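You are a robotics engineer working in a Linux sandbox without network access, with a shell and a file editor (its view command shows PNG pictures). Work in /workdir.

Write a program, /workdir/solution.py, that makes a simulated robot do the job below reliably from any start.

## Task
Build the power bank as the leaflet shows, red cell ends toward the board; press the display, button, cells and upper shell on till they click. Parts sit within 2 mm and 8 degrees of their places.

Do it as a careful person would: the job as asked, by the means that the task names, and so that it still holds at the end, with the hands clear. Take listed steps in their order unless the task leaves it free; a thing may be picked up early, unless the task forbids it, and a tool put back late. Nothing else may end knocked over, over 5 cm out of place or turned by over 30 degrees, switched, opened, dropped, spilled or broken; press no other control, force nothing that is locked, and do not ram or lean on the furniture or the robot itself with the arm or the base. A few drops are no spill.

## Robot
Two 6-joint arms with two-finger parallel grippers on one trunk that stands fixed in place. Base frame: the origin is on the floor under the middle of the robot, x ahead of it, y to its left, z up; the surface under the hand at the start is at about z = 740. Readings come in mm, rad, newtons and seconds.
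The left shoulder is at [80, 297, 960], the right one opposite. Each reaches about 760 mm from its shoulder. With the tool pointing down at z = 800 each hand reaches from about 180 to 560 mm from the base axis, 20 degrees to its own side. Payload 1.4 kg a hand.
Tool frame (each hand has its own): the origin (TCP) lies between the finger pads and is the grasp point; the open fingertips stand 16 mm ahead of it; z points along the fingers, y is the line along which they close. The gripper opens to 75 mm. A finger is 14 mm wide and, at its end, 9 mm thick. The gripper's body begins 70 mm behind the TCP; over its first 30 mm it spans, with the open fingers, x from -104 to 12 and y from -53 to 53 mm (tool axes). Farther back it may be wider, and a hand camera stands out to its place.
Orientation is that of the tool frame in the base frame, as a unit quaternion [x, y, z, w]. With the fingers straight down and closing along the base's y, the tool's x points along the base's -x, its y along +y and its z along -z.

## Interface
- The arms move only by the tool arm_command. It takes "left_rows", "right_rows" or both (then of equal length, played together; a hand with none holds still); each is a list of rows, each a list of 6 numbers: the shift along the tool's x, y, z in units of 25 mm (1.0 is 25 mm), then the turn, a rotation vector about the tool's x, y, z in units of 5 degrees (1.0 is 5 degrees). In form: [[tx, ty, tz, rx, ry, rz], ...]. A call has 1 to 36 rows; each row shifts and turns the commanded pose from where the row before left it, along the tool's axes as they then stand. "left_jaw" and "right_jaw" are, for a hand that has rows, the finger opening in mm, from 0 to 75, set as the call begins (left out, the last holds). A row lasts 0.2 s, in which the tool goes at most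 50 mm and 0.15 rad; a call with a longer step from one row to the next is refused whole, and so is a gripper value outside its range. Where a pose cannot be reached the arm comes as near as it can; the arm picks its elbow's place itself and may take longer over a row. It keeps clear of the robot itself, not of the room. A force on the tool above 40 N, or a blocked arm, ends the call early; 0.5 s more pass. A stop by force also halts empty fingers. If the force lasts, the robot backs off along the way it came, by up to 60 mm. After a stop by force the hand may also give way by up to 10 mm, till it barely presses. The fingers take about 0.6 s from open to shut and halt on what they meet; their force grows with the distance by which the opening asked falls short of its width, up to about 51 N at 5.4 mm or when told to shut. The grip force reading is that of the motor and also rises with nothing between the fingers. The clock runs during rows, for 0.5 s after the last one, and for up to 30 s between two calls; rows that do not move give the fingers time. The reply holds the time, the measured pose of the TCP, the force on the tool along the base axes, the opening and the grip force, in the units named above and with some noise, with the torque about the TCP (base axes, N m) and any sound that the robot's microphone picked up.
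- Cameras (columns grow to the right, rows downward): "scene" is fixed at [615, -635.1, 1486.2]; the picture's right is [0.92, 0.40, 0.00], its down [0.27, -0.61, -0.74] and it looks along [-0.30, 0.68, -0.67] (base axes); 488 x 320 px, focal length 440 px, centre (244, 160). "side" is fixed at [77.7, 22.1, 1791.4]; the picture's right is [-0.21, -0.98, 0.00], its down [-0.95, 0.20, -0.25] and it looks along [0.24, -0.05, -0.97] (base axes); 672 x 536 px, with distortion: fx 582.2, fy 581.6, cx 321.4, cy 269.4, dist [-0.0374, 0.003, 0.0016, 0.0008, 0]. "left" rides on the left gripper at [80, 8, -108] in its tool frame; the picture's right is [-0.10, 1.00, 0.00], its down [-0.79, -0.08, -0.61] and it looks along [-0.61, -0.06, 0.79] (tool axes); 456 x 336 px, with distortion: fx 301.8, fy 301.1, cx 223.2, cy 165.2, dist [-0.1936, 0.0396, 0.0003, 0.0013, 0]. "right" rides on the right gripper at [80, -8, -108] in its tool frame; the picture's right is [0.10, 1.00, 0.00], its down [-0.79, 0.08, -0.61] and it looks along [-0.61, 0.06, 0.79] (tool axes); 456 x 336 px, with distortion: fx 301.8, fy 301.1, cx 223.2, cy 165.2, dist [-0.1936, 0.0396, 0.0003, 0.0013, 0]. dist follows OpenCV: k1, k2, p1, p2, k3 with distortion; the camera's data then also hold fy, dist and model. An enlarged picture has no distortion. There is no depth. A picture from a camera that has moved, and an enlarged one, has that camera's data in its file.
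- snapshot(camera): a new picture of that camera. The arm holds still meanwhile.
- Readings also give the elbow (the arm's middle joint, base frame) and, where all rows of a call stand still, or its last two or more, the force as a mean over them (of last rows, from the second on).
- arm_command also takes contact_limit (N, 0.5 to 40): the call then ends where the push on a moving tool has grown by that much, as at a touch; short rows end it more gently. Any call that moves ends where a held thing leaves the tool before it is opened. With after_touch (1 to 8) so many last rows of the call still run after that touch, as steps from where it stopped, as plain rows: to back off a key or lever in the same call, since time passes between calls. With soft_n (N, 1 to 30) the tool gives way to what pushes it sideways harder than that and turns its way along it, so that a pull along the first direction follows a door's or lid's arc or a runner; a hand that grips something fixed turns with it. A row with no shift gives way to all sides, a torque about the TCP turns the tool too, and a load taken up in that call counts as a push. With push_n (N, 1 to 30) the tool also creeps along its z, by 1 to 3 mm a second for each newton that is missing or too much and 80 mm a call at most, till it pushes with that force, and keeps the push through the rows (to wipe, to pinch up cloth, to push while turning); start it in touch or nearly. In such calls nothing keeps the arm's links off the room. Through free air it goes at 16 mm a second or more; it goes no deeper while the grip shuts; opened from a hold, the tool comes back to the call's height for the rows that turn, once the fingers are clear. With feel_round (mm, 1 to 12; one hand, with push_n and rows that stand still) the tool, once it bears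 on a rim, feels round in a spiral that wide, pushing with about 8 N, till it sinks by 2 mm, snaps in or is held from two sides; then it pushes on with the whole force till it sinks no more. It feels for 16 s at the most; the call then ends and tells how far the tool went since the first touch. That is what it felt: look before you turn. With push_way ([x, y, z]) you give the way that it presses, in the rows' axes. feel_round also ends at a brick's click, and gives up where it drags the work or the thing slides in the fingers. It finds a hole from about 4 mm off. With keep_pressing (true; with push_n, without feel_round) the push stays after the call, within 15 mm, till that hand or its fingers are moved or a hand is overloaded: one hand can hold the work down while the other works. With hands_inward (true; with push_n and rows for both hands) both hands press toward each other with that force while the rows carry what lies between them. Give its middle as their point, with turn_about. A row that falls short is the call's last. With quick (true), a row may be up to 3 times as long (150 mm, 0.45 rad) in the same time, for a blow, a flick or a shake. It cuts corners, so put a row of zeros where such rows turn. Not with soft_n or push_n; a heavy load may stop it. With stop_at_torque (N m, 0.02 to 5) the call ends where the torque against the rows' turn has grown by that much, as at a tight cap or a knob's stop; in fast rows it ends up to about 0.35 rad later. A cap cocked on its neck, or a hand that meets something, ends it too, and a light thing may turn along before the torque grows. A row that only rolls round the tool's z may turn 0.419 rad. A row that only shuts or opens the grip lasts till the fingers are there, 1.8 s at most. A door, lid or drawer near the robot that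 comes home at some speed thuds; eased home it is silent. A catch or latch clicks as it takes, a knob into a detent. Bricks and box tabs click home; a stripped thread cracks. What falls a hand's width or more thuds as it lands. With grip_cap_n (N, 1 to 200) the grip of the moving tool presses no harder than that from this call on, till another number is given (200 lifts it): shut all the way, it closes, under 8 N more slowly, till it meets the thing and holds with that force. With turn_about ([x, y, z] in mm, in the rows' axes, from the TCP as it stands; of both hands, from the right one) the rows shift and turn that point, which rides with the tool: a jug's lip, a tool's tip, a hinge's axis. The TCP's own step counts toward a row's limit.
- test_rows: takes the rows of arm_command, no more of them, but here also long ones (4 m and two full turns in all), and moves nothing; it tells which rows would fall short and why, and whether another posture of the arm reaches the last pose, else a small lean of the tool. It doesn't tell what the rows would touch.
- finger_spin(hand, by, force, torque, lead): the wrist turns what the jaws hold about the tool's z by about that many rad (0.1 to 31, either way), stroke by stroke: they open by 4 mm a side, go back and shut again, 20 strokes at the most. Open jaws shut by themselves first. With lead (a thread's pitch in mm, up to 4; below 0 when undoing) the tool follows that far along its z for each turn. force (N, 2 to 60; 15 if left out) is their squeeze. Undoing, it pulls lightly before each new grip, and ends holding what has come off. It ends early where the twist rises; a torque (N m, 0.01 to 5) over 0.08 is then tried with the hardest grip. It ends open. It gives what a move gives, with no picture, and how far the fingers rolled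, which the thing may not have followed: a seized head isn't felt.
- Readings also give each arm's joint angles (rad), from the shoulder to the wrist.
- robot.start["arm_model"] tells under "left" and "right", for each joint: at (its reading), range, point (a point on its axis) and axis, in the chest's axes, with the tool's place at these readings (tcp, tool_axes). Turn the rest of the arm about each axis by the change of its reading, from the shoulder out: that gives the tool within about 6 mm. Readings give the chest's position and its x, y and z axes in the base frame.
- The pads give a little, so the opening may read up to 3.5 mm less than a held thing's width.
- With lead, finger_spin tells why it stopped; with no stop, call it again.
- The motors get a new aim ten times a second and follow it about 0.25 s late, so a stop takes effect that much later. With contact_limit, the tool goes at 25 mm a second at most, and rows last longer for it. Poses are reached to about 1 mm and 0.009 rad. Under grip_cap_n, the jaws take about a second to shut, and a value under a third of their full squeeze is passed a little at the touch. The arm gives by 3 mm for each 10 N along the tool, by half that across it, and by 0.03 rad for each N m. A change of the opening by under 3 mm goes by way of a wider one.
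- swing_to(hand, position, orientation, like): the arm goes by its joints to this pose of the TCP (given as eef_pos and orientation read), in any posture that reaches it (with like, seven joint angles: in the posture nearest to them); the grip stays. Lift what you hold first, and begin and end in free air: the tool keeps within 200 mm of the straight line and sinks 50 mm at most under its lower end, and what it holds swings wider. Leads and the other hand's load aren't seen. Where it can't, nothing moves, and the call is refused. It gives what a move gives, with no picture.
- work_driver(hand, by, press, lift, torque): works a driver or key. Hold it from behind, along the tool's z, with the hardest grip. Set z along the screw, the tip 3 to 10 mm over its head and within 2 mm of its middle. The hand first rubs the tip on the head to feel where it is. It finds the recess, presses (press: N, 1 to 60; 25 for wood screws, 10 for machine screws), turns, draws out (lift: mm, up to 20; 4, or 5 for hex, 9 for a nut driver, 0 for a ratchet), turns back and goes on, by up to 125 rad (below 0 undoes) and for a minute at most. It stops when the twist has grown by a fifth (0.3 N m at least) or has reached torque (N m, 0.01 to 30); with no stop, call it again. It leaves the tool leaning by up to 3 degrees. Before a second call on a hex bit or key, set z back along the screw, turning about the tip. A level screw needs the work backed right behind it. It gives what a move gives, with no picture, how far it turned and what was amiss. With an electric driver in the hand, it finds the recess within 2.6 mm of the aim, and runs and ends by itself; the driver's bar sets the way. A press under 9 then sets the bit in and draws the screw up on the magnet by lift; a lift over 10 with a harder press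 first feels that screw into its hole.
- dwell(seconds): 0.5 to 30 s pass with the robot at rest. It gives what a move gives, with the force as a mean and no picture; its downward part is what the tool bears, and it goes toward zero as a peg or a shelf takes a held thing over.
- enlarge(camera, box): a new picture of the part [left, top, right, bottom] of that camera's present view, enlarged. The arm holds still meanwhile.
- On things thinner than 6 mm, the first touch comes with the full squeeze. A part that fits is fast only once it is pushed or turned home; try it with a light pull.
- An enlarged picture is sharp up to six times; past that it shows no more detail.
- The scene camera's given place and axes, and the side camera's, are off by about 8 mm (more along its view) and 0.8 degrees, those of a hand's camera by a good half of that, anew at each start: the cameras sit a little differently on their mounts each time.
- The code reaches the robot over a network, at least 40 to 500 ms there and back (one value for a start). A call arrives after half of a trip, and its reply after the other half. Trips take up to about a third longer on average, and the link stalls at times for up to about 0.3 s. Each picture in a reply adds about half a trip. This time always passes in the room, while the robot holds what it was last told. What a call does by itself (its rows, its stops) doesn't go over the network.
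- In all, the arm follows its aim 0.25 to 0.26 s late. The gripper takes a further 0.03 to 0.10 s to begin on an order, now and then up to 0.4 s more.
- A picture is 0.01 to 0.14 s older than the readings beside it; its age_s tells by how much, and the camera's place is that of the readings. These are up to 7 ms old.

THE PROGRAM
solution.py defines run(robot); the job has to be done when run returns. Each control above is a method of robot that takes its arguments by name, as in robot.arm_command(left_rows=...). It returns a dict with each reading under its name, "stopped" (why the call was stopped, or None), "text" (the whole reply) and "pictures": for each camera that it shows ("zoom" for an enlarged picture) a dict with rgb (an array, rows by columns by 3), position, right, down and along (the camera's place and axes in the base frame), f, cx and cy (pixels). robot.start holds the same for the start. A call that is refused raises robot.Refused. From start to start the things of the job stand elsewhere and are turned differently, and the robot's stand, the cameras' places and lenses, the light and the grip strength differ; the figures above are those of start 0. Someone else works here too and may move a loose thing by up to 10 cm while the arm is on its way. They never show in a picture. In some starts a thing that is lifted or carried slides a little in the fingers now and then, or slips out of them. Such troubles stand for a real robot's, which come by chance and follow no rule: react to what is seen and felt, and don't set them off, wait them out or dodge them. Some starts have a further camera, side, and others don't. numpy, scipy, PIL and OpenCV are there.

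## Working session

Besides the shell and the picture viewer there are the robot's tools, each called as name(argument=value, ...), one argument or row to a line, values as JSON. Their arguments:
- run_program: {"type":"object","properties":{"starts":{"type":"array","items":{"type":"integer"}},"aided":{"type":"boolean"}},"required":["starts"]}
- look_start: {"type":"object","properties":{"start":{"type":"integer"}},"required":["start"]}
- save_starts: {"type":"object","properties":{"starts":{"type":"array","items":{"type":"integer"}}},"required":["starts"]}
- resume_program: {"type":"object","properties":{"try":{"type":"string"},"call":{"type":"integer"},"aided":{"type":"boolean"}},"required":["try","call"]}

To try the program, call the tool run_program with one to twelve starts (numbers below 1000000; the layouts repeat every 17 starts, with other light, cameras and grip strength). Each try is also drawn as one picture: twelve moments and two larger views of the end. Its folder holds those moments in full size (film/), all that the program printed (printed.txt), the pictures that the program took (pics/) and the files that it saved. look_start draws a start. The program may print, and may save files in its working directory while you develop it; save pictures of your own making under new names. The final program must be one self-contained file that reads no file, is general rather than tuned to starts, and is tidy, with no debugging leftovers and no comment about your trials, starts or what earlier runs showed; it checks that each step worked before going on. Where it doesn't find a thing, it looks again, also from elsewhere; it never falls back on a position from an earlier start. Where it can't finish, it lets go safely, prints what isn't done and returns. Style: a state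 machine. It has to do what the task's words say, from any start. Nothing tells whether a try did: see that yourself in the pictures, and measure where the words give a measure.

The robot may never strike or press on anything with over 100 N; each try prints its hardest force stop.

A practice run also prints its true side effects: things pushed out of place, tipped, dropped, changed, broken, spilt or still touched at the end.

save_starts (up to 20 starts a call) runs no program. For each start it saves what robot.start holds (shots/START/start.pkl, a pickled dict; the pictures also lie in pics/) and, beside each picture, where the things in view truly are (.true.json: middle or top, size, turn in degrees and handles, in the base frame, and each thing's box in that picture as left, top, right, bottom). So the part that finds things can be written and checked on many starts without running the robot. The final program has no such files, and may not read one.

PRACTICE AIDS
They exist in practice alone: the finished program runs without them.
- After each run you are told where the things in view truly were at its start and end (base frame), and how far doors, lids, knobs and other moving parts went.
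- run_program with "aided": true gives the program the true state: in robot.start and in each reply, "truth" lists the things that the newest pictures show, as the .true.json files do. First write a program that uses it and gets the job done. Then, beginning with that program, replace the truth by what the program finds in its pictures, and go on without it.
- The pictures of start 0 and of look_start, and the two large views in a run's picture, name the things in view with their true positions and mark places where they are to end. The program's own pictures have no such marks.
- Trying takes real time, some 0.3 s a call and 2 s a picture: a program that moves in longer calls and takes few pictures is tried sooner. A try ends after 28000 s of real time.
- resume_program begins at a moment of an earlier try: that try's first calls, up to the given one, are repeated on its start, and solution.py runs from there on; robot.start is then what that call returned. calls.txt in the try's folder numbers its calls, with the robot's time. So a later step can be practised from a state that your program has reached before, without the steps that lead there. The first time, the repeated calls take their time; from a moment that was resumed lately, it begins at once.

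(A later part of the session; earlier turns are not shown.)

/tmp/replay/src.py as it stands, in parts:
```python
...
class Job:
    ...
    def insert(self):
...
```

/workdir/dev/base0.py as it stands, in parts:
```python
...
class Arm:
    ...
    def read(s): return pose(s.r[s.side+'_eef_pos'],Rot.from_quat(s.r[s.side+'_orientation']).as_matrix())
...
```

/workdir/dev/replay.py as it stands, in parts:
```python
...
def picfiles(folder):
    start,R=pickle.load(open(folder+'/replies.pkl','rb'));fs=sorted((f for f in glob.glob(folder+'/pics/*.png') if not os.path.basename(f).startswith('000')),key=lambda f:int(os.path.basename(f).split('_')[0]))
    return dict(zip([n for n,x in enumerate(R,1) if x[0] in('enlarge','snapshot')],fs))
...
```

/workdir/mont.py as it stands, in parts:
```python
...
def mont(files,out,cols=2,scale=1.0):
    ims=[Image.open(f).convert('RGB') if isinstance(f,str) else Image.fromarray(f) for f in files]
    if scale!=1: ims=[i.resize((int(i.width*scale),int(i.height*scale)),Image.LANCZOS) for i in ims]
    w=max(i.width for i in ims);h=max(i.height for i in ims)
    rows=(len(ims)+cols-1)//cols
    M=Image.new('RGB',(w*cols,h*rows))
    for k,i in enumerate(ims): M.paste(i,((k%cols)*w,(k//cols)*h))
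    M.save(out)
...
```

```bash
cd /workdir; ls runs runs/016_start14 | head -60; ls runs/016_start14/pics | wc -l; ls runs/016_start14/film; cat mont.py; cat dev/replay.py dev/ov.py dev/cmds.py; cat runs/016_start14/printed.txt | head
```

```text
runs:
002_start0
004_start0
005_start3
006_start14
007_start14
008_start14
009_start14
010_start14
011_start14
012_start4
012_start6
012_start8
013_start17
013_start18
013_start19
013_start20
013_start21
013_start22
013_start23
013_start24
013_start25
014_start14
015_start14
016_start14

runs/016_start14:
calls.txt
film
film.png
log.pkl
m006_1_low.jpg
m007_2_con.jpg
m008_3_tor.jpg
m009_4_but.jpg
m010_5_cel.jpg
m011_6_cel.jpg
m012_7_cel.jpg
m013_8_cel.jpg
m014_9_upp.jpg
m017_10_boa.jpg
m018_11_but.jpg
m019_12_cel.jpg
m020_13_cel.jpg
m021_14_cel.jpg
m022_15_cel.jpg
m025_16_cel.jpg
m026_17_cel.jpg
m031_18_low.jpg
m032_19_tor.jpg
m033_20_dis.jpg
m034_21_but.jpg
m035_22_cel.jpg
m038_23_con.jpg
m039_24_boa.jpg
m040_25_cel.jpg
m041_26_cel.jpg
m042_27_cel.jpg
m046_28_tor.jpg
m048_29_tor.jpg
468
00_0s.png
01_40s.png
02_72s.png
03_114s.png
04_164s.png
05_249s.png
06_317s.png
07_442s.png
08_622s.png
09_814s.png
10_905s.png
11_1013s.png
import sys
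from PIL import Image
def mont(files,out,cols=2,scale=1.0):
    ims=[Image.open(f).convert('RGB') if isinstance(f,str) else Image.fromarray(f) for f in files]
    if scale!=1: ims=[i.resize((int(i.width*scale),int(i.height*scale)),Image.LANCZOS) for i in ims]
    w=max(i.width for i in ims);h=max(i.height for i in ims)
    rows=(len(ims)+cols-1)//cols
    M=Image.new('RGB',(w*cols,h*rows))
    for k,i in enumerate(ims): M.paste(i,((k%cols)*w,(k//cols)*h))
    M.save(out)
if __name__=='__main__':
    mont(sys.argv[4:],sys.argv[1],int(sys.argv[2]),float(sys.argv[3]))
"""replay(folder): runs that folder's solution.py (or given source) on its recorded replies; returns its globals."""
import pickle,os,sys,glob,numpy as np
from PIL import Image
def picfiles(folder):
    start,R=pickle.load(open(folder+'/replies.pkl','rb'));fs=sorted((f for f in glob.glob(folder+'/pics/*.png') if not os.path.basename(f).startswith('000')),key=lambda f:int(os.path.basename(f).split('_')[0]))
    return dict(zip([n for n,x in enumerate(R,1) if x[0] in('enlarge','snapshot')],fs))
class Done(BaseException): pass
class Replay:
    class Refused(Exception): pass
    def __init__(s,folder,upto=None):
        s.folder=os.path.abspath(folder);s.start,s.replies=pickle.load(open(folder+'/replies.pkl','rb'));s.n=0;s.files=picfiles(s.folder);s.upto=upto or len(s.replies)
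    def __getattr__(s,name):
        def call(**k):
            if s.n>=s.upto: raise Done()
            was,args,r=s.replies[s.n];s.n+=1
            if was=='refused': raise s.Refused(r)
            if was!=name: print('diverged at',s.n,was,name);raise Done()
            r=dict(r,pictures={c:dict(p,rgb=np.array(Image.open(s.files[s.n]).convert('RGB'))) for c,p in r['pictures'].items()})
            return r
        return call
def replay(folder,upto=None,source=None):
    robot=Replay(folder,upto);src=source or open(folder+'/solution.py').read();here=os.getcwd();os.makedirs('/tmp/replay',exist_ok=True);os.chdir('/tmp/replay')
    open('/tmp/replay/src.py','w').write(src);G={'__name__':'builtins'};exec(compile(src,'/tmp/replay/src.py','exec'),G)
    try: G['run'](robot)
    except Done: pass
    finally: os.chdir(here)
    return G
import sys,glob;sys.path.insert(0,'/workdir')
from mont import mont
import os
for f in glob.glob('/workdir/tmp/*'):os.remove(f)
d=glob.glob('/workdir/runs/%s'%sys.argv[1])[0]
from replay import picfiles
fs=[f for c in sys.argv[2:] for f in (sorted(glob.glob('%s/m%03d_*'%(d,int(c)))) or [picfiles(d)[int(c)]])]
mont(fs,'/workdir/tmp/a.png',min(4,len(fs)),1)
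def commands(folder):
    """per call: (number,name,side,args,command pose,read joints,reply)"""
    start,R=pickle.load(open(folder+'/replies.pkl','rb'));C={};out=[]
    for n,(name,k,r) in enumerate(R,1):
        if name=='swing_to': side=k['hand'];C[side]=pose(k['position'],Rotation.from_quat(k['orientation']).as_matrix())
        elif name=='arm_command':
            side='left' if 'left_rows' in k else 'right'
            for row in k[side+'_rows']: C[side]=C[side]@untwist(np.array(row)*np.repeat([25,5*DEG],3))
        else: continue
        sg=1 if side=='left' else -1;a=r[side+'_joint angles']
        out.append((n,name,side,k,C[side],np.array([-sg*a[0],a[1],a[3],a[4],sg*(math.pi/2-a[5]),-sg*a[6]]),r))
    return out
```

View /workdir/start0/pics/000_side.png

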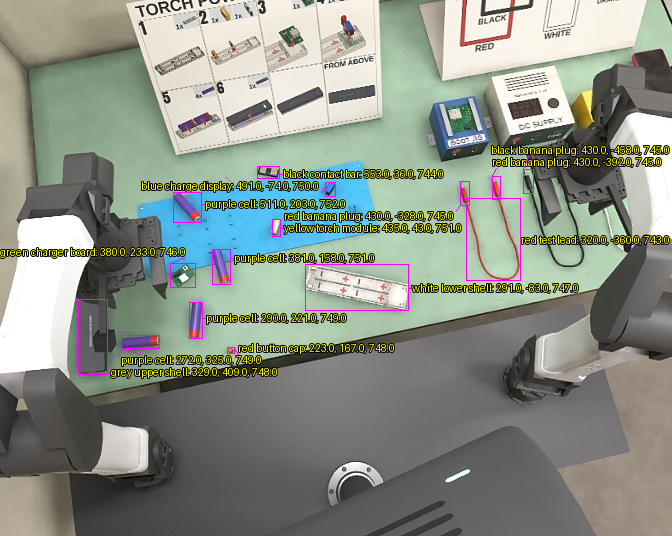

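View /workdir/runs/016_start14/film.png

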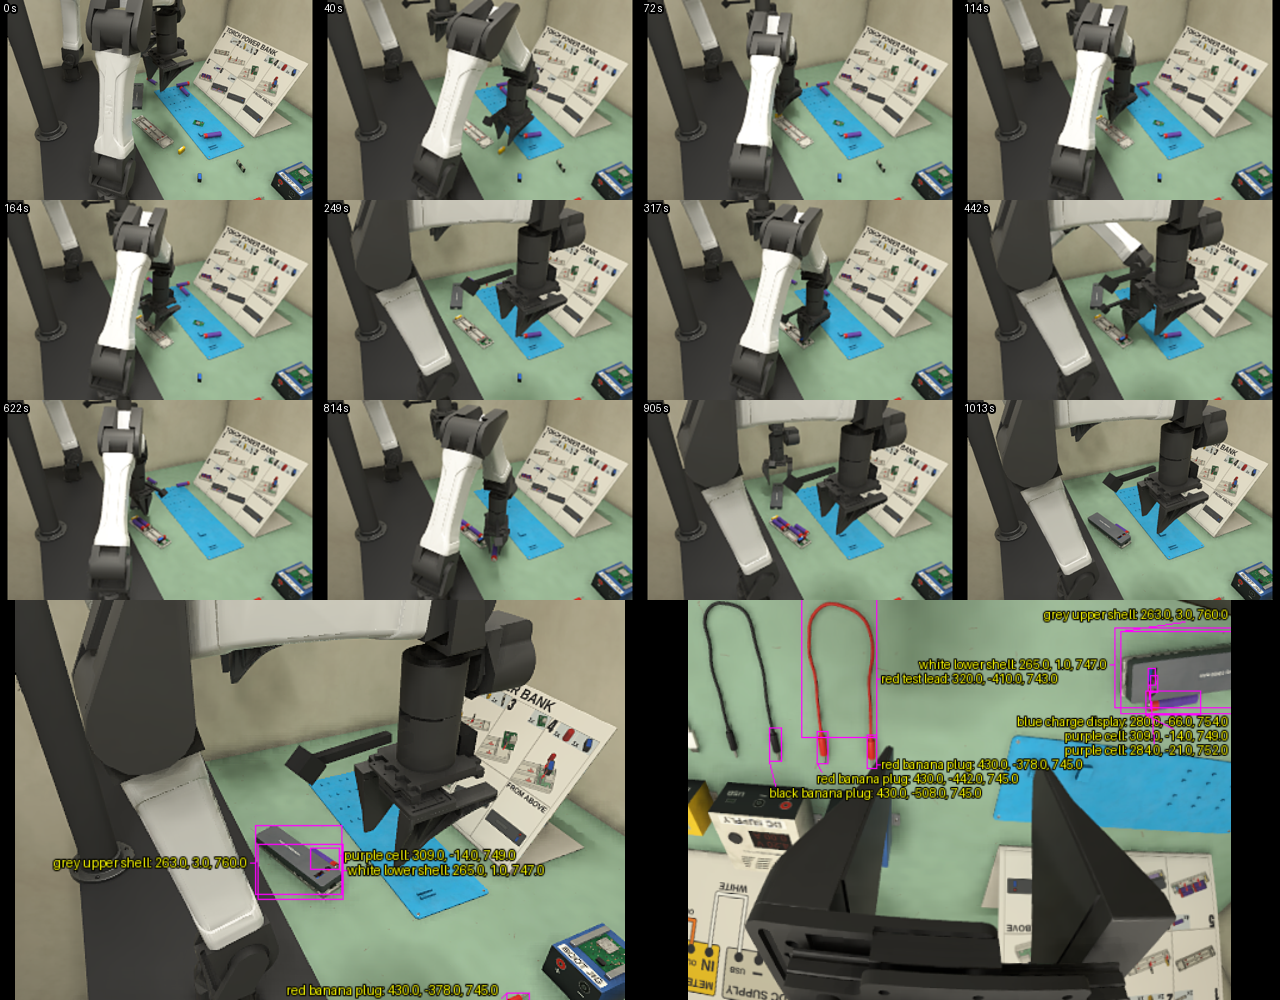

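```bash
cd /workdir; grep -v "  see\|reply" runs/016_start14/notes.txt | cut -c1-130 | awk 'NR<=120'
```

```text
44 move torch right 1 True 2.00
48 align 0 0.78 [0.4 0.7 1.8 | 0.2 -0.1 -0.3]
50 at grip [0.8 0.7 -0.4 | 0.2 0.0 -0.1]
51 width 7.70
53 in hand True [-0.6 0.0 -0.5 | -0.1 -0.1 0.0]
59 align 0 1.53 [-1.6 0.1 4.2 | 0.1 0.2 0.0]
62 align 1 0.36 [0.2 -0.3 4.7 | -0.1 -0.3 0.2]
62 aligned True in hand [-0.5 0.1 -0.8 | -0.1 -0.0 -0.0]
65 down [0.0 -0.1 3.7 | 0.5 0.3 -0.0] force [-0.1, 0.5, 2.6]
67 rose [0.5 -0.6 -5.8 | 0.4 0.4 0.0]
70 INSPECT torch True True [-85.5 -1.1 4.2 | 0.5 1.3 -0.3]
70 move contact bar right 1 True 2.00
74 align 0 3.96 [4.1 2.1 -0.7 | 4.7 -0.8 0.2]
76 align 1 0.88 [-0.1 -1.9 -2.2 | -4.2 1.5 -0.8]
78 at grip [-1.6 -1.1 1.0 | -4.2 1.5 -1.0]
79 width 4.00
81 in hand False [1.6 -0.0 -0.9 | 0.0 -1.5 0.0]
87 align 0 3.93 [1.7 3.3 3.9 | -0.1 0.5 -0.1]
90 align 1 1.65 [1.3 -0.7 0.4 | 0.3 0.2 0.1]
93 align 2 1.83 [-0.8 1.3 -1.4 | -0.4 -0.4 0.0]
96 align 3 2.13 [1.1 -1.5 1.7 | 0.3 0.4 -0.1]
99 align 4 1.38 [-0.3 1.2 -1.2 | -0.2 -0.0 0.0]
102 align 5 0.16 [-0.1 -0.0 0.2 | -0.0 -0.1 0.2]
102 aligned True in hand [-0.5 0.1 -1.3 | -0.3 -0.6 0.1]
105 down [-0.3 0.7 1.3 | 0.2 0.0 -0.1] force [-0.1, -1.2, 3.2]
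107 rose [1.1 -0.5 -5.1 | 0.2 0.3 -0.2]
110 INSPECT contact bar True True [-9.4 -0.0 2.0 | -0.4 0.3 0.1]
110 move board left 0 True 2.00
116 align 0 1.62 [0.8 -1.4 0.1 | 0.2 -0.2 0.1]
118 align 1 0.43 [0.0 -0.4 1.9 | 0.3 -0.3 0.1]
120 at grip [0.7 -0.5 -1.6 | 0.2 -0.3 0.0]
121 width 12.90
123 in hand True [-0.2 -0.0 -0.0 | -0.3 0.5 -0.1]
129 align 0 1.94 [1.8 -0.5 2.0 | -0.3 0.4 0.0]
132 align 1 2.00 [-1.8 -0.4 -0.6 | 0.2 -0.4 0.0]
135 align 2 1.05 [0.7 0.7 0.7 | -0.0 0.1 0.2]
138 align 3 0.36 [-0.0 0.3 -1.3 | -0.2 -0.1 0.0]
138 aligned True in hand [-0.1 -0.0 -0.2 | -0.4 0.4 -0.2]
141 down [-0.0 0.4 4.1 | 0.0 0.1 -0.0] force [1.4, -0.6, 2.9]
143 rose [0.0 0.1 -2.3 | -0.1 -0.0 -0.0]
146 INSPECT board True True [76.5 0.0 5.4 | -0.1 1.0 -0.0]
146 move display right 1 True 2.00
151 align 0 2.65 [-0.1 -1.7 0.4 | 3.7 -0.2 -0.3]
153 align 1 1.40 [0.4 -0.9 -0.9 | 1.4 -0.4 0.2]
155 align 2 1.91 [1.4 1.1 0.7 | 0.3 0.5 0.1]
157 align 3 1.54 [-0.8 -1.1 0.6 | 0.2 -1.2 -0.2]
159 at grip [-1.0 -0.7 -4.7 | 0.3 -1.3 -0.1]
160 width 10.20
162 in hand True [0.0 -0.0 3.1 | -2.1 0.1 0.0]
168 align 0 4.62 [4.1 2.0 -3.0 | -0.0 -0.0 -0.1]
171 align 1 0.96 [-0.8 0.1 -0.0 | 0.2 -0.3 0.2]
174 align 2 0.54 [0.5 -0.3 -0.1 | 0.0 -0.2 0.2]
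174 aligned True in hand [1.5 -0.0 1.7 | -1.3 -1.0 0.1]
177 down [-0.1 0.7 0.5 | 0.1 -0.1 -0.2] force [0.4, -0.3, 2.7]
179 rose [0.7 -0.1 -4.8 | 0.0 0.3 -0.0]
182 INSPECT display True True [69.6 -5.6 5.2 | 2.3 -0.5 -0.3]
184 align 0 2.43 [-1.9 -1.3 0.7 | 0.3 -0.2 -0.0]
185 align 1 1.69 [1.6 -0.1 0.6 | 0.1 0.3 -0.1]
186 align 2 1.26 [-1.0 0.5 -0.8 | -0.3 -0.4 0.1]
187 align 3 0.69 [0.0 -0.6 0.2 | 0.3 0.4 -0.0]
189 press 3 moved [-0.3, 0.3, -2.0] [-0.1, -0.8, 5.8] ['heard: snap']
193 INSPECT display True True [69.5 -7.3 7.2 | 4.1 -0.7 -0.3]
193 move button left 1 True 2.00
198 align 0 1.89 [-1.8 -0.2 -2.7 | 0.5 -0.1 -0.1]
200 align 1 0.45 [-0.5 0.0 -0.1 | 0.0 0.2 -0.1]
202 at grip [-0.3 -0.6 -0.6 | 0.1 0.1 -0.0]
203 width 7.40
205 in hand True [0.6 0.0 0.1 | -0.3 -0.1 0.0]
211 align 0 1.65 [1.2 1.1 2.0 | -0.3 -0.3 0.3]
214 align 1 0.64 [-0.1 0.5 0.6 | -0.3 0.0 0.0]
217 align 2 0.84 [-0.3 -0.8 0.4 | -0.1 0.0 0.0]
220 align 3 1.38 [-0.6 -1.1 -0.3 | 0.3 -0.1 -0.1]
223 align 4 0.61 [0.2 0.6 0.2 | 0.0 -0.2 0.2]
223 aligned True in hand [1.0 0.0 -0.3 | -0.4 -0.4 -0.0]
226 down [0.4 0.1 2.9 | 0.2 0.1 -0.2] force [-0.2, -0.7, 3.8]
228 rose [-0.4 0.5 -3.2 | -0.2 0.2 -0.1]
231 INSPECT button True True [69.0 12.6 12.2 | 0.7 -0.3 -0.3]
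233 align 0 1.03 [-0.8 -0.8 0.4 | -0.3 0.2 -0.3]
234 align 1 1.18 [0.5 -1.0 -0.2 | 0.4 -0.2 0.4]
235 align 2 0.48 [0.4 -0.1 0.1 | -0.2 0.2 -0.2]
237 press 3 moved [0.6, 0.3, 2.2] [-0.6, -0.6, 2.4] []
238 press 6 moved [0.4, -0.2, 2.3] [-0.9, 1.0, 3.1] []
239 press 9 moved [-0.6, -0.1, 4.0] [-0.7, 1.1, 5.0] ['heard: snap']
243 INSPECT button True True [68.9 12.4 12.0 | 3.2 0.5 -0.3]
243 move cell left 0 True 2.06
247 align 0 3.05 [-0.5 -3.0 -9.3 | 0.1 0.3 0.1]
249 align 1 0.49 [-0.1 0.5 0.3 | 0.1 -0.0 -0.3]
251 at grip [-0.0 1.9 -0.7 | 0.0 -0.0 -0.2]
252 width 17.20
254 in hand True [0.1 -0.1 1.3 | 0.4 0.6 -0.1]
261 align 0 6.33 [6.1 0.4 5.1 | -0.3 0.6 0.0]
264 align 1 1.79 [1.5 -0.9 0.2 | -0.5 -0.2 0.2]
267 align 2 1.12 [-1.0 -0.0 -0.1 | -0.5 -0.2 -0.1]
270 align 3 0.63 [-0.5 -0.3 0.8 | -0.4 0.1 0.1]
270 aligned True in hand [-0.1 -0.0 2.0 | 0.1 0.1 -0.3]
273 down [2.2 0.5 6.7 | 0.7 -0.1 -0.1] force [0.6, -1.0, 1.1]
275 rose [-1.9 1.5 -8.6 | -0.0 -0.4 -0.1]
278 INSPECT cell True True [-43.1 -11.0 7.0 | 0.5 -1.1 0.3]
280 align 0 0.71 [-0.7 0.2 -2.4 | 0.1 0.1 -0.1]
282 press 3 moved [-2.2, 0.4, -3.6] [0.1, -1.2, 7.3] ['heard: snap']
286 INSPECT cell True True [-42.9 -11.3 7.2 | 0.5 -2.3 0.8]
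286 move cell right 1 True 2.07
291 align 0 3.82 [2.9 -2.3 -1.6 | -0.0 0.6 0.0]
293 align 1 1.07 [-0.1 -1.0 -0.8 | 0.2 0.3 0.3]
295 at grip [-1.2 0.4 -0.7 | -0.0 -0.1 0.2]
296 width 17.40
298 in hand True [-0.1 0.0 -1.4 | -0.1 -0.5 0.4]
304 align 0 5.46 [-5.5 0.2 3.6 | 0.1 0.1 -0.1]
307 aligned False in hand [-0.2 0.0 -1.1 | -0.2 -0.6 0.6]
310 down [-2.2 0.4 12.2 | -0.3 0.3 -0.1] force [0.0, 1.1, 6.9]
312 rose [-0.1 -0.2 -2.1 | 0.0 -0.0 -0.0]
315 INSPECT cell False False [-47.7 12.5 23.5 | -0.1 0.3 -0.0]
317 align 0 0.77 [-0.6 -0.2 -1.7 | 0.1 -0.3 -0.1]
319 press 3 moved [-0.9, -1.0, 2.1] [-0.4, -0.4, 1.2] []
320 press 6 moved [-2.0, -1.4, 5.4] [0.8, -0.2, 3.2] []
321 press 9 moved [-1.8, -1.2, 8.7] [0.8, 0.4, 1.7] []
322 press 12 moved [-2.5, -1.8, 10.4] [1.2, 1.7, 4.6] ['heard: snap']
326 INSPECT cell False False [-47.7 12.5 23.5 | -0.1 0.3 -0.0]
326 move cell left 0 True 3.80
331 align 0 5.05 [4.2 -2.4 -6.1 | 0.5 0.8 -0.3]
```

```bash
cd /workdir; python3 - <<'E'
import sys;sys.path.insert(0,'dev');sys.path.insert(0,'.')
import os,glob
for f in glob.glob('tmp/*'):os.remove(f)
from replay import picfiles
from mont import mont
p=picfiles('runs/016_start14')
mont([p[c] for c in (55,59,69,109,125,129,145,192,242)],'tmp/a.png',3,1)
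E
```

```text
(no output)
```

View /workdir/tmp/a.png

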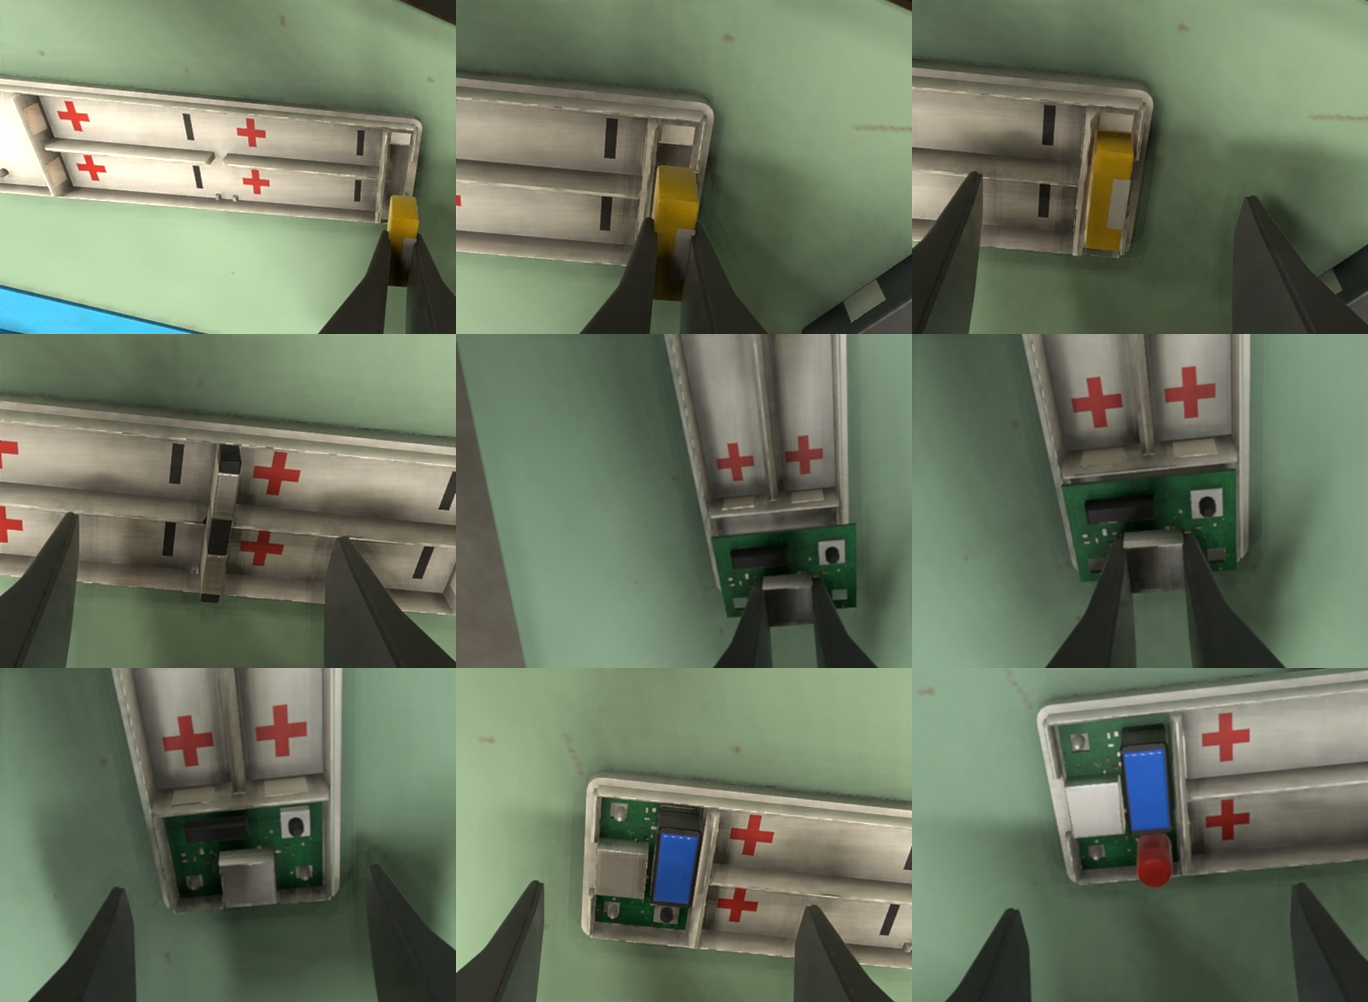

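```bash
cd /workdir; cat dev/e5.py dev/e6.py dev/b3.py dev/map.py; python3 - <<'E'
import pickle
L=pickle.load(open('runs/013_start17/log.pkl','rb'))
print(type(L),len(L))
for e in L[:3]:
    print([ (type(x).__name__, (list(x.keys()) if isinstance(x,dict) else x if isinstance(x,(str,int,float)) else '')) for x in e])
E
du -sh runs; df -h /workdir | tail -1
```

```text
def swing(a,T):
    a.r=a.robot.swing_to(hand=a.side,position=[float(x) for x in T[:3,3]],orientation=[float(x) for x in Rot.from_matrix(T[:3,:3]).as_quat()]);a.cmd=T
    LOG.append(('move',a.side,a.cmd.copy(),plain(a.r)))
def run(robot):
  try:
    A={s:Arm(robot,s) for s in('left','right')}
    LOG.append(('start',None,robot.start['truth']))
    for a in A.values(): swing(a,down([240,270*a.sg,1010],0))
    for a in A.values():
        for k,(x,y,z,t) in enumerate([(265,170,1000,2),(460,170,1000,-16)]):
            a.play(a.jline(down([x,y*a.sg,z],0,t)))
            a.zoom([0,0,456,336],'full')
            for u in(0,114,228): a.zoom([u,0,u+228,168],'tile')
            if k==0: a.zoom([115,100,335,262],'fing')
        a.play(a.jline(down([240,270*a.sg,1010],0)))
  finally: save()
import re
def run(robot):
  out=[]
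  try:
    a=Arm(robot,'left')
    a.r=robot.swing_to(hand='left',position=[380,200,900],orientation=[0,1,0,0]);a.cmd=down([380,200,900],0)
    for z in(756,830):
     for tilt in((-45,-20,0,35) if z==756 else (0,)):
      for y in(-200,-100,0,100,200,300,400):
        for yaw in(-140,-110,-80,-50,-20,10,40,70,100):
            xs=np.arange(440,139,-10);P=[down([x,y,z],yaw,tilt) for x in xs]
            k=[i for i,T in enumerate(P) if ok(T,1)]
            if len(k)<3:continue
            t=a.test([P[i] for i in k]);out.append((z,tilt,y,yaw,xs[k],t))
  finally: pickle.dump(out,open('log.pkl','wb'))
exec(open('dev/lib.py').read())
p=P['fingers'];views=[];poses=[]
sh=Shape(m_fingers(p,75))
for n in range(17,26):
    L=pickle.load(open('runs/013_start%d/log.pkl'%n,'rb'))
    for side,sg in(('left',1),('right',-1)):
        E=[e for e in L if e[0]=='pic' and e[1]==side];bal=bench_tone(E[0][3]['rgb'])
        pics=[Picture(e[3],bal,mount(sg)) for e in E if e[2] in('fing','full')]
        s,T=slide_shape(pics[0],sh,np.eye(4),reach=20);S=np.diag([5,5,5,.002,.002,.002])**2
        f=fit_shape(pics[0],sh,T,np.eye(4),S,reaches=(8,5,3,2));f=fit_shape(pics[1],sh,f.T,np.eye(4),S,reaches=(8,5,3,2))
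        for q in pics:views.append((q,len(poses),(75.,),()))
        poses.append(pose(f.T[:3,3]))
fs=sorted(glob.glob('runs/008_start14/pics/*_zoom.png'))[:26];W=[75,75,50,50,25,25,25,10,10,10,0,0,0]
for h,sg in enumerate((1,-1)):
    ds=[loadpic(f) for f in fs[13*h:13*h+13]];bal=bench_tone(ds[0]['rgb'])
    v=[(Picture(x,bal,mount(sg)),len(poses),(w+0.,),()) for x,w in zip(ds,W) if w]
    s,T=slide_shape(v[0][0],sh,np.eye(4),reach=20);f=fit_shape(v[0][0],sh,T,np.eye(4),S,reaches=(8,5,3,2));f=fit_shape(v[1][0],sh,f.T,np.eye(4),S,reaches=(8,5,3,2))
    views+=v;poses.append(pose(f.T[:3,3]))
sig={k:(2 if k in('f1','b1','zk','zq','b0') else .5) for k in p if k!='f0'}
poses=bundle(m_fingers,p,sig,views,poses,[5,5,5,.005,.005,.005],reaches=(8,6,4,3,3,2,2))
R=np.array([twist(T)*[1,1,1,1e3,1e3,1e3] for T in poses]);print(R.mean(0),R.std(0));saveP()
mont([draw(v[0],[(Shape(m_fingers(p,*v[2])),poses[v[1]])]) for v in [views[i] for i in(0,1,4,10,22,40,59,62)]],'tmp/a.png',4,1)
exec(open('dev/lib.py').read())
def truths(n):
    out={}
    for f in glob.glob('shots/%d/pics/*.true.json'%n):
        d=json.load(open(f))
        for t in (d['things'] if isinstance(d,dict) else d):
            if 'centre' in t: out[(t['name'],tuple(t['centre']))]=t
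    return list(out.values())
if __name__=='__main__':
  acc=[];FF={};marks=[]
  xs,ys=np.meshgrid(np.arange(-800,800,1.5),np.arange(500,-650,-1.5))
  for n in range(17):
    tr=truths(n);ld=([t['centre'][:2] for t in tr if 'lead' in t['name']]+[[113,-269]])[0];F=pose([*ld,740],rot(Z*(-45 if ld[0]<150 else 0)*DEG))@shift(-320,410,0)@shift(450,0,0)@turn(Z,-90*DEG)
    st=pickle.load(open('shots/%d/start.pkl'%n,'rb'));d=st['pictures']['side']
    Pw=apply(inv(campose(d))@F,np.c_[xs.ravel(),ys.ravel(),0*xs.ravel()]);x,y=Pw[:,0]/Pw[:,2],Pw[:,1]/Pw[:,2];k=1-.0374*(x*x+y*y)
    im=cv2.remap(np.asarray(d['rgb']),(d['cx']+d['f']*x*k).reshape(xs.shape).astype('f4'),(d['cy']+d['f']*y*k).reshape(xs.shape).astype('f4'),1).astype('f4')
    im[im.sum(2)==0]=np.nan;acc.append(im)
    FF.update({id(t):inv(F) for t in tr})
    marks+=[(t['name'],apply(inv(F),t['centre']),t) for t in tr]+[('base',apply(inv(F),[0,0,0]),apply(inv(F),[80,0,0]))]
    print(n,'base',apply(inv(F),[0,0,0])[:2].round(),[round(t['foot_top_z'][0]) for t in tr if 'shell' in t['name']],[t.get('tilt') for t in tr if 'shell' in t['name']])
  M=np.nan_to_num(np.nanmedian(np.array(acc),0)).astype('u1').copy()
  C={'lower':(255,255,255),'upper':(90,90,90),'cell':(160,0,200),'torch':(255,220,0),'bar':(0,0,0),'board':(0,120,0),'display':(0,0,255),'button':(255,0,0)}
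  uv=lambda p:(int((p[0]+800)/1.5),int((500-p[1])/1.5))
  for name,p,t in marks:
    if name=='base':cv2.arrowedLine(M,uv(p),uv(t),(255,128,0),2)
    elif name in NAMES:cv2.circle(M,uv(p),5,C[NAMES[name]],-1)
    elif name=='leaflet':cv2.polylines(M,[np.array([uv(apply(FF[id(t)]@pose(t['centre'],rot(Z*t['yaw']*DEG)),[a*210,b*96,0])) for a,b in[(1,1),(1,-1),(-1,-1),(-1,1)]])],True,(255,0,255))
    elif 'banana' in name:cv2.circle(M,uv(p),5,(255,0,0),1)
  Image.fromarray(M).save('tmp/a.png')
<class 'list'> 27
[('str', 'start'), ('NoneType', ''), ('list', '')]
[('str', 'move'), ('str', 'left'), ('ndarray', ''), ('dict', ['stopped', 'text', 'time_s', 'left_eef_pos', 'left_orientation', 'left_force', 'left_torque', 'left_width', 'left_grasp_force', 'left_joint angles', 'left_elbow', 'right_eef_pos', 'right_orientation', 'right_force', 'right_torque', 'right_width', 'right_grasp_force', 'right_joint angles', 'right_elbow', 'chest position', 'chest axes', 'truth'])]
[('str', 'move'), ('str', 'right'), ('ndarray', ''), ('dict', ['stopped', 'text', 'time_s', 'left_eef_pos', 'left_orientation', 'left_force', 'left_torque', 'left_width', 'left_grasp_force', 'left_joint angles', 'left_elbow', 'right_eef_pos', 'right_orientation', 'right_force', 'right_torque', 'right_width', 'right_grasp_force', 'right_joint angles', 'right_elbow', 'chest position', 'chest axes', 'truth'])]
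639M	runs
/dev/vda        252G  2.1G   80G   3% /
```

```bash
cd /workdir; rm -f tmp/*; python3 - <<'E'
import sys;sys.path.insert(0,'dev');sys.path.insert(0,'.')
import os,glob
from replay import picfiles
from mont import mont
p=picfiles('runs/016_start14')
ks=sorted(p)
print(ks[:45])
mont([p[c] for c in (4,16,24,29,37,44) if c in p],'tmp/a.png',3,1)
E
```

```text
[4, 5, 6, 7, 8, 9, 10, 11, 12, 13, 14, 16, 17, 18, 19, 20, 21, 22, 24, 25, 26, 29, 30, 31, 32, 33, 34, 35, 37, 38, 39, 40, 41, 42, 44, 46, 48, 53, 55, 56, 58, 59, 61, 62, 64]
```

View /workdir/tmp/a.png

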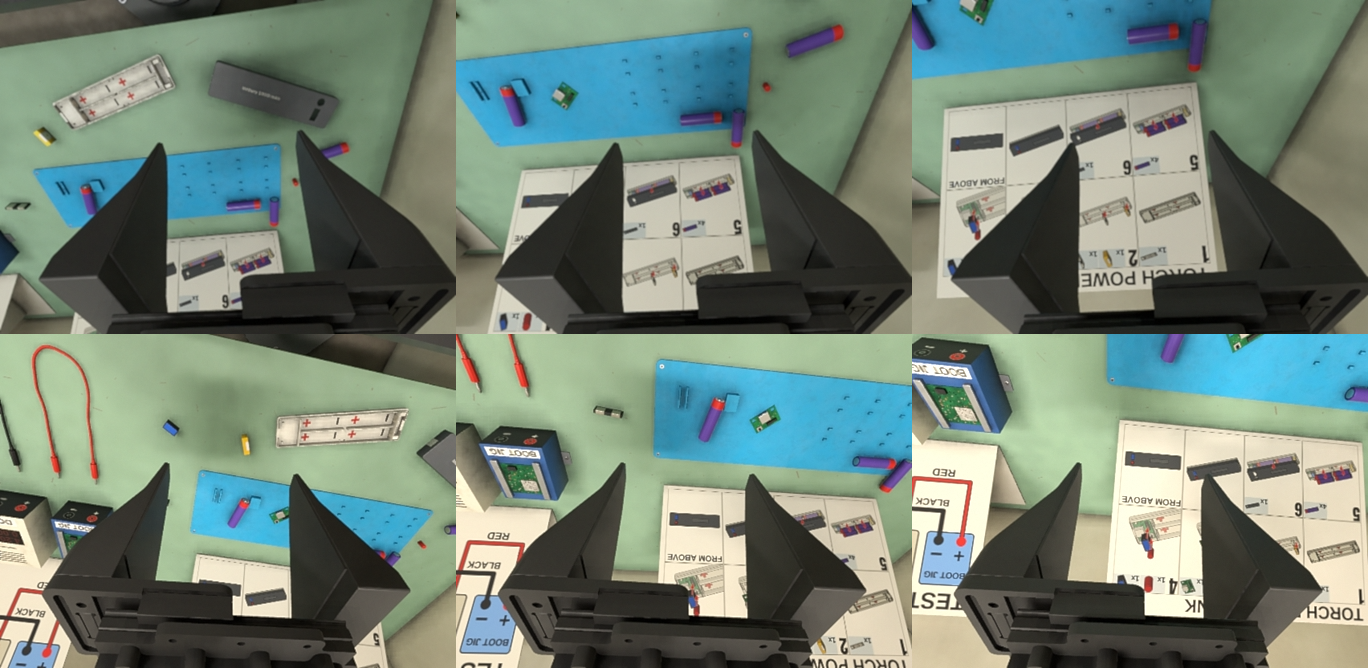

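```bash
cd /workdir; grep "press" runs/016_start14/notes.txt | tail -22 | cut -c1-120; grep -h "reply" runs/01[3-6]*/notes.txt | cut -d' ' -f2- | sort | uniq -c | sort -rn | head; python3 - <<'E'
import json,glob
for n in range(17):
    out={}
    for f in glob.glob('shots/%d/pics/*.true.json'%n):
        d=json.load(open(f))
        for t in (d['things'] if isinstance(d,dict) else d):
            if t.get('tilt',0)>1 and 'lea' not in t['name']: out[(t['name'].split()[-1],tuple(t['centre']))]=t['tilt']
    print(n,[(k[0],v) for k,v in out.items()],end='; ')
print(t)
E
```

```text
321 press 9 moved [-1.8, -1.2, 8.7] [0.8, 0.4, 1.7] []
322 press 12 moved [-2.5, -1.8, 10.4] [1.2, 1.7, 4.6] ['heard: snap']
359 press 3 moved [0.3, 0.3, 2.8] [-0.6, -0.3, 1.5] []
360 press 6 moved [-0.1, 0.4, 6.1] [0.3, -2.5, 2.3] []
361 press 9 moved [-0.8, 0.6, 8.2] [-0.5, -1.1, 2.0] []
362 press 12 moved [-0.9, 0.6, 10.1] [0.1, 0.1, 2.3] []
363 press 15 moved [-0.3, 0.4, 11.3] [1.0, -1.1, 3.8] []
364 press 18 moved [-1.3, 1.0, 11.4] [0.6, -0.4, 7.0] ['heard: snap']
435 press 3 moved [-0.4, -0.3, 1.7] [-0.9, -0.5, 2.8] []
436 press 6 moved [-0.4, -0.4, 1.7] [-1.2, -1.5, 4.0] []
437 press 9 moved [-0.7, -0.7, 1.7] [-0.3, -0.8, 6.1] []
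438 press 12 moved [-1.0, -1.1, 1.8] [-1.2, -0.7, 6.7] []
439 press 15 moved [-0.8, -0.9, 2.5] [-1.6, -0.9, 9.2] []
440 press 18 moved [-0.5, -1.0, 2.4] [-1.4, -2.0, 10.3] []
441 press 21 moved [-0.6, -1.2, 2.5] [-1.6, -0.5, 12.0] []
485 press 3 moved [0.1, 0.0, -0.1] [-0.2, 0.5, 4.2] []
486 press 6 moved [0.5, -0.1, 0.6] [-0.5, 1.1, 5.3] []
487 press 9 moved [1.2, -0.3, 0.9] [-1.0, 2.1, 8.2] []
488 press 12 moved [0.7, -0.2, 1.0] [-1.5, 1.5, 8.7] []
489 press 15 moved [1.1, -0.3, 1.7] [-0.7, 1.2, 9.1] []
490 press 18 moved [1.1, -0.3, 1.7] [-0.8, 1.9, 12.0] []
491 press 21 moved [0.9, -0.2, 1.7] [-1.5, 1.7, 12.2] []
      5   reply None ['heard: snap']
0 [('bar', 95), ('board', 6), ('cell', 4), ('plug', 90), ('plug', 90), ('plug', 90)]; 1 [('board', 5), ('display', 9), ('plug', 90)]; 2 [('cell', 5), ('cell', 143), ('plug', 90), ('plug', 90), ('plug', 90)]; 3 [('plug', 90), ('plug', 90)]; 4 [('plug', 90), ('plug', 90)]; 5 [('board', 16), ('plug', 90), ('plug', 90)]; 6 [('bar', 6), ('cell', 4), ('plug', 90), ('plug', 90), ('plug', 90)]; 7 [('cell', 4), ('plug', 90), ('plug', 90), ('plug', 90)]; 8 [('display', 9), ('cap', 90), ('plug', 90), ('plug', 90)]; 9 [('cell', 88), ('plug', 90), ('plug', 90), ('plug', 90)]; 10 []; 11 [('board', 6), ('plug', 90), ('plug', 90)]; 12 [('plug', 90)]; 13 [('cell', 5), ('cell', 165), ('plug', 90)]; 14 [('plug', 90)]; 15 [('bar', 6), ('plug', 90), ('plug', 90), ('plug', 90)]; 16 [('bar', 90), ('display', 12), ('cell', 39), ('plug', 90), ('plug', 90), ('plug', 90)]; {'name': 'black banana plug', 'centre': [380.0, -458.0, 745.0], 'size': [10.0, 10.0, 51.0], 'yaw': -90.0, 'tilt': 90, 'foot_top_z': [740.0, 750.0]}
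```

```bash
cd /workdir; rm -f tmp/*; python3 - <<'E'
exec(open('dev/lib.py').read())
F=pickle.load(open('dev/f1.pkl','rb'))
L=pickle.load(open('runs/007_start14/log.pkl','rb'))
E=[e for e in L if e[0]=='pic']
print([(i,e[2]) for i,e in enumerate(E) if 'shell' in str(e[2]) or 'low' in str(e[2]) or 'upp' in str(e[2])])
ims=[np.asarray(e[3]['rgb']) for e in E if 'shell' in str(e[2]) or 'low' in str(e[2]) or 'upp' in str(e[2])]
mont(ims[:12],'tmp/a.png',4,0.9)
E
```

```text
[(0, 'white lower shell/full'), (1, 'white lower shell/0'), (2, 'white lower shell/full'), (3, 'white lower shell/0'), (4, 'white lower shell/full'), (5, 'white lower shell/0'), (6, 'white lower shell/full'), (7, 'white lower shell/0'), (8, 'white lower shell/full'), (9, 'white lower shell/1'), (10, 'white lower shell/full'), (11, 'white lower shell/1'), (12, 'white lower shell/full'), (13, 'white lower shell/1'), (14, 'white lower shell/full'), (15, 'white lower shell/1'), (16, 'white lower shell/full'), (17, 'white lower shell/1'), (18, 'white lower shell/full'), (19, 'white lower shell/2'), (20, 'white lower shell/full'), (21, 'white lower shell/2'), (22, 'white lower shell/full'), (23, 'white lower shell/2'), (24, 'white lower shell/full'), (25, 'white lower shell/2'), (26, 'white lower shell/full'), (27, 'white lower shell/2'), (38, 'yellow torch module/full'), (39, 'yellow torch module/0'), (40, 'yellow torch module/full'), (41, 'yellow torch module/0'), (42, 'yellow torch module/full'), (43, 'yellow torch module/0'), (44, 'yellow torch module/full'), (45, 'yellow torch module/0'), (46, 'yellow torch module/full'), (47, 'yellow torch module/0'), (48, 'yellow torch module/full'), (49, 'yellow torch module/0'), (90, 'grey upper shell/full'), (91, 'grey upper shell/0'), (92, 'grey upper shell/full'),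 (93, 'grey upper shell/0'), (94, 'grey upper shell/full'), (95, 'grey upper shell/0'), (96, 'grey upper shell/full'), (97, 'grey upper shell/1'), (98, 'grey upper shell/full'), (99, 'grey upper shell/1'), (100, 'grey upper shell/full'), (101, 'grey upper shell/1'), (102, 'grey upper shell/full'), (103, 'grey upper shell/2'), (104, 'grey upper shell/full'), (105, 'grey upper shell/2'), (106, 'grey upper shell/full'), (107, 'grey upper shell/2')]
```

```bash
cd /workdir; rm -f tmp/*; python3 - <<'E'
exec(open('dev/lib.py').read())
L=pickle.load(open('runs/007_start14/log.pkl','rb'))
E=[e for e in L if e[0]=='pic']
mont([np.asarray(E[i][3]['rgb']) for i in (1,3,7,19,21,27,91,103,107)],'tmp/a.png',3,1)
E
```

```text
(no output)
```

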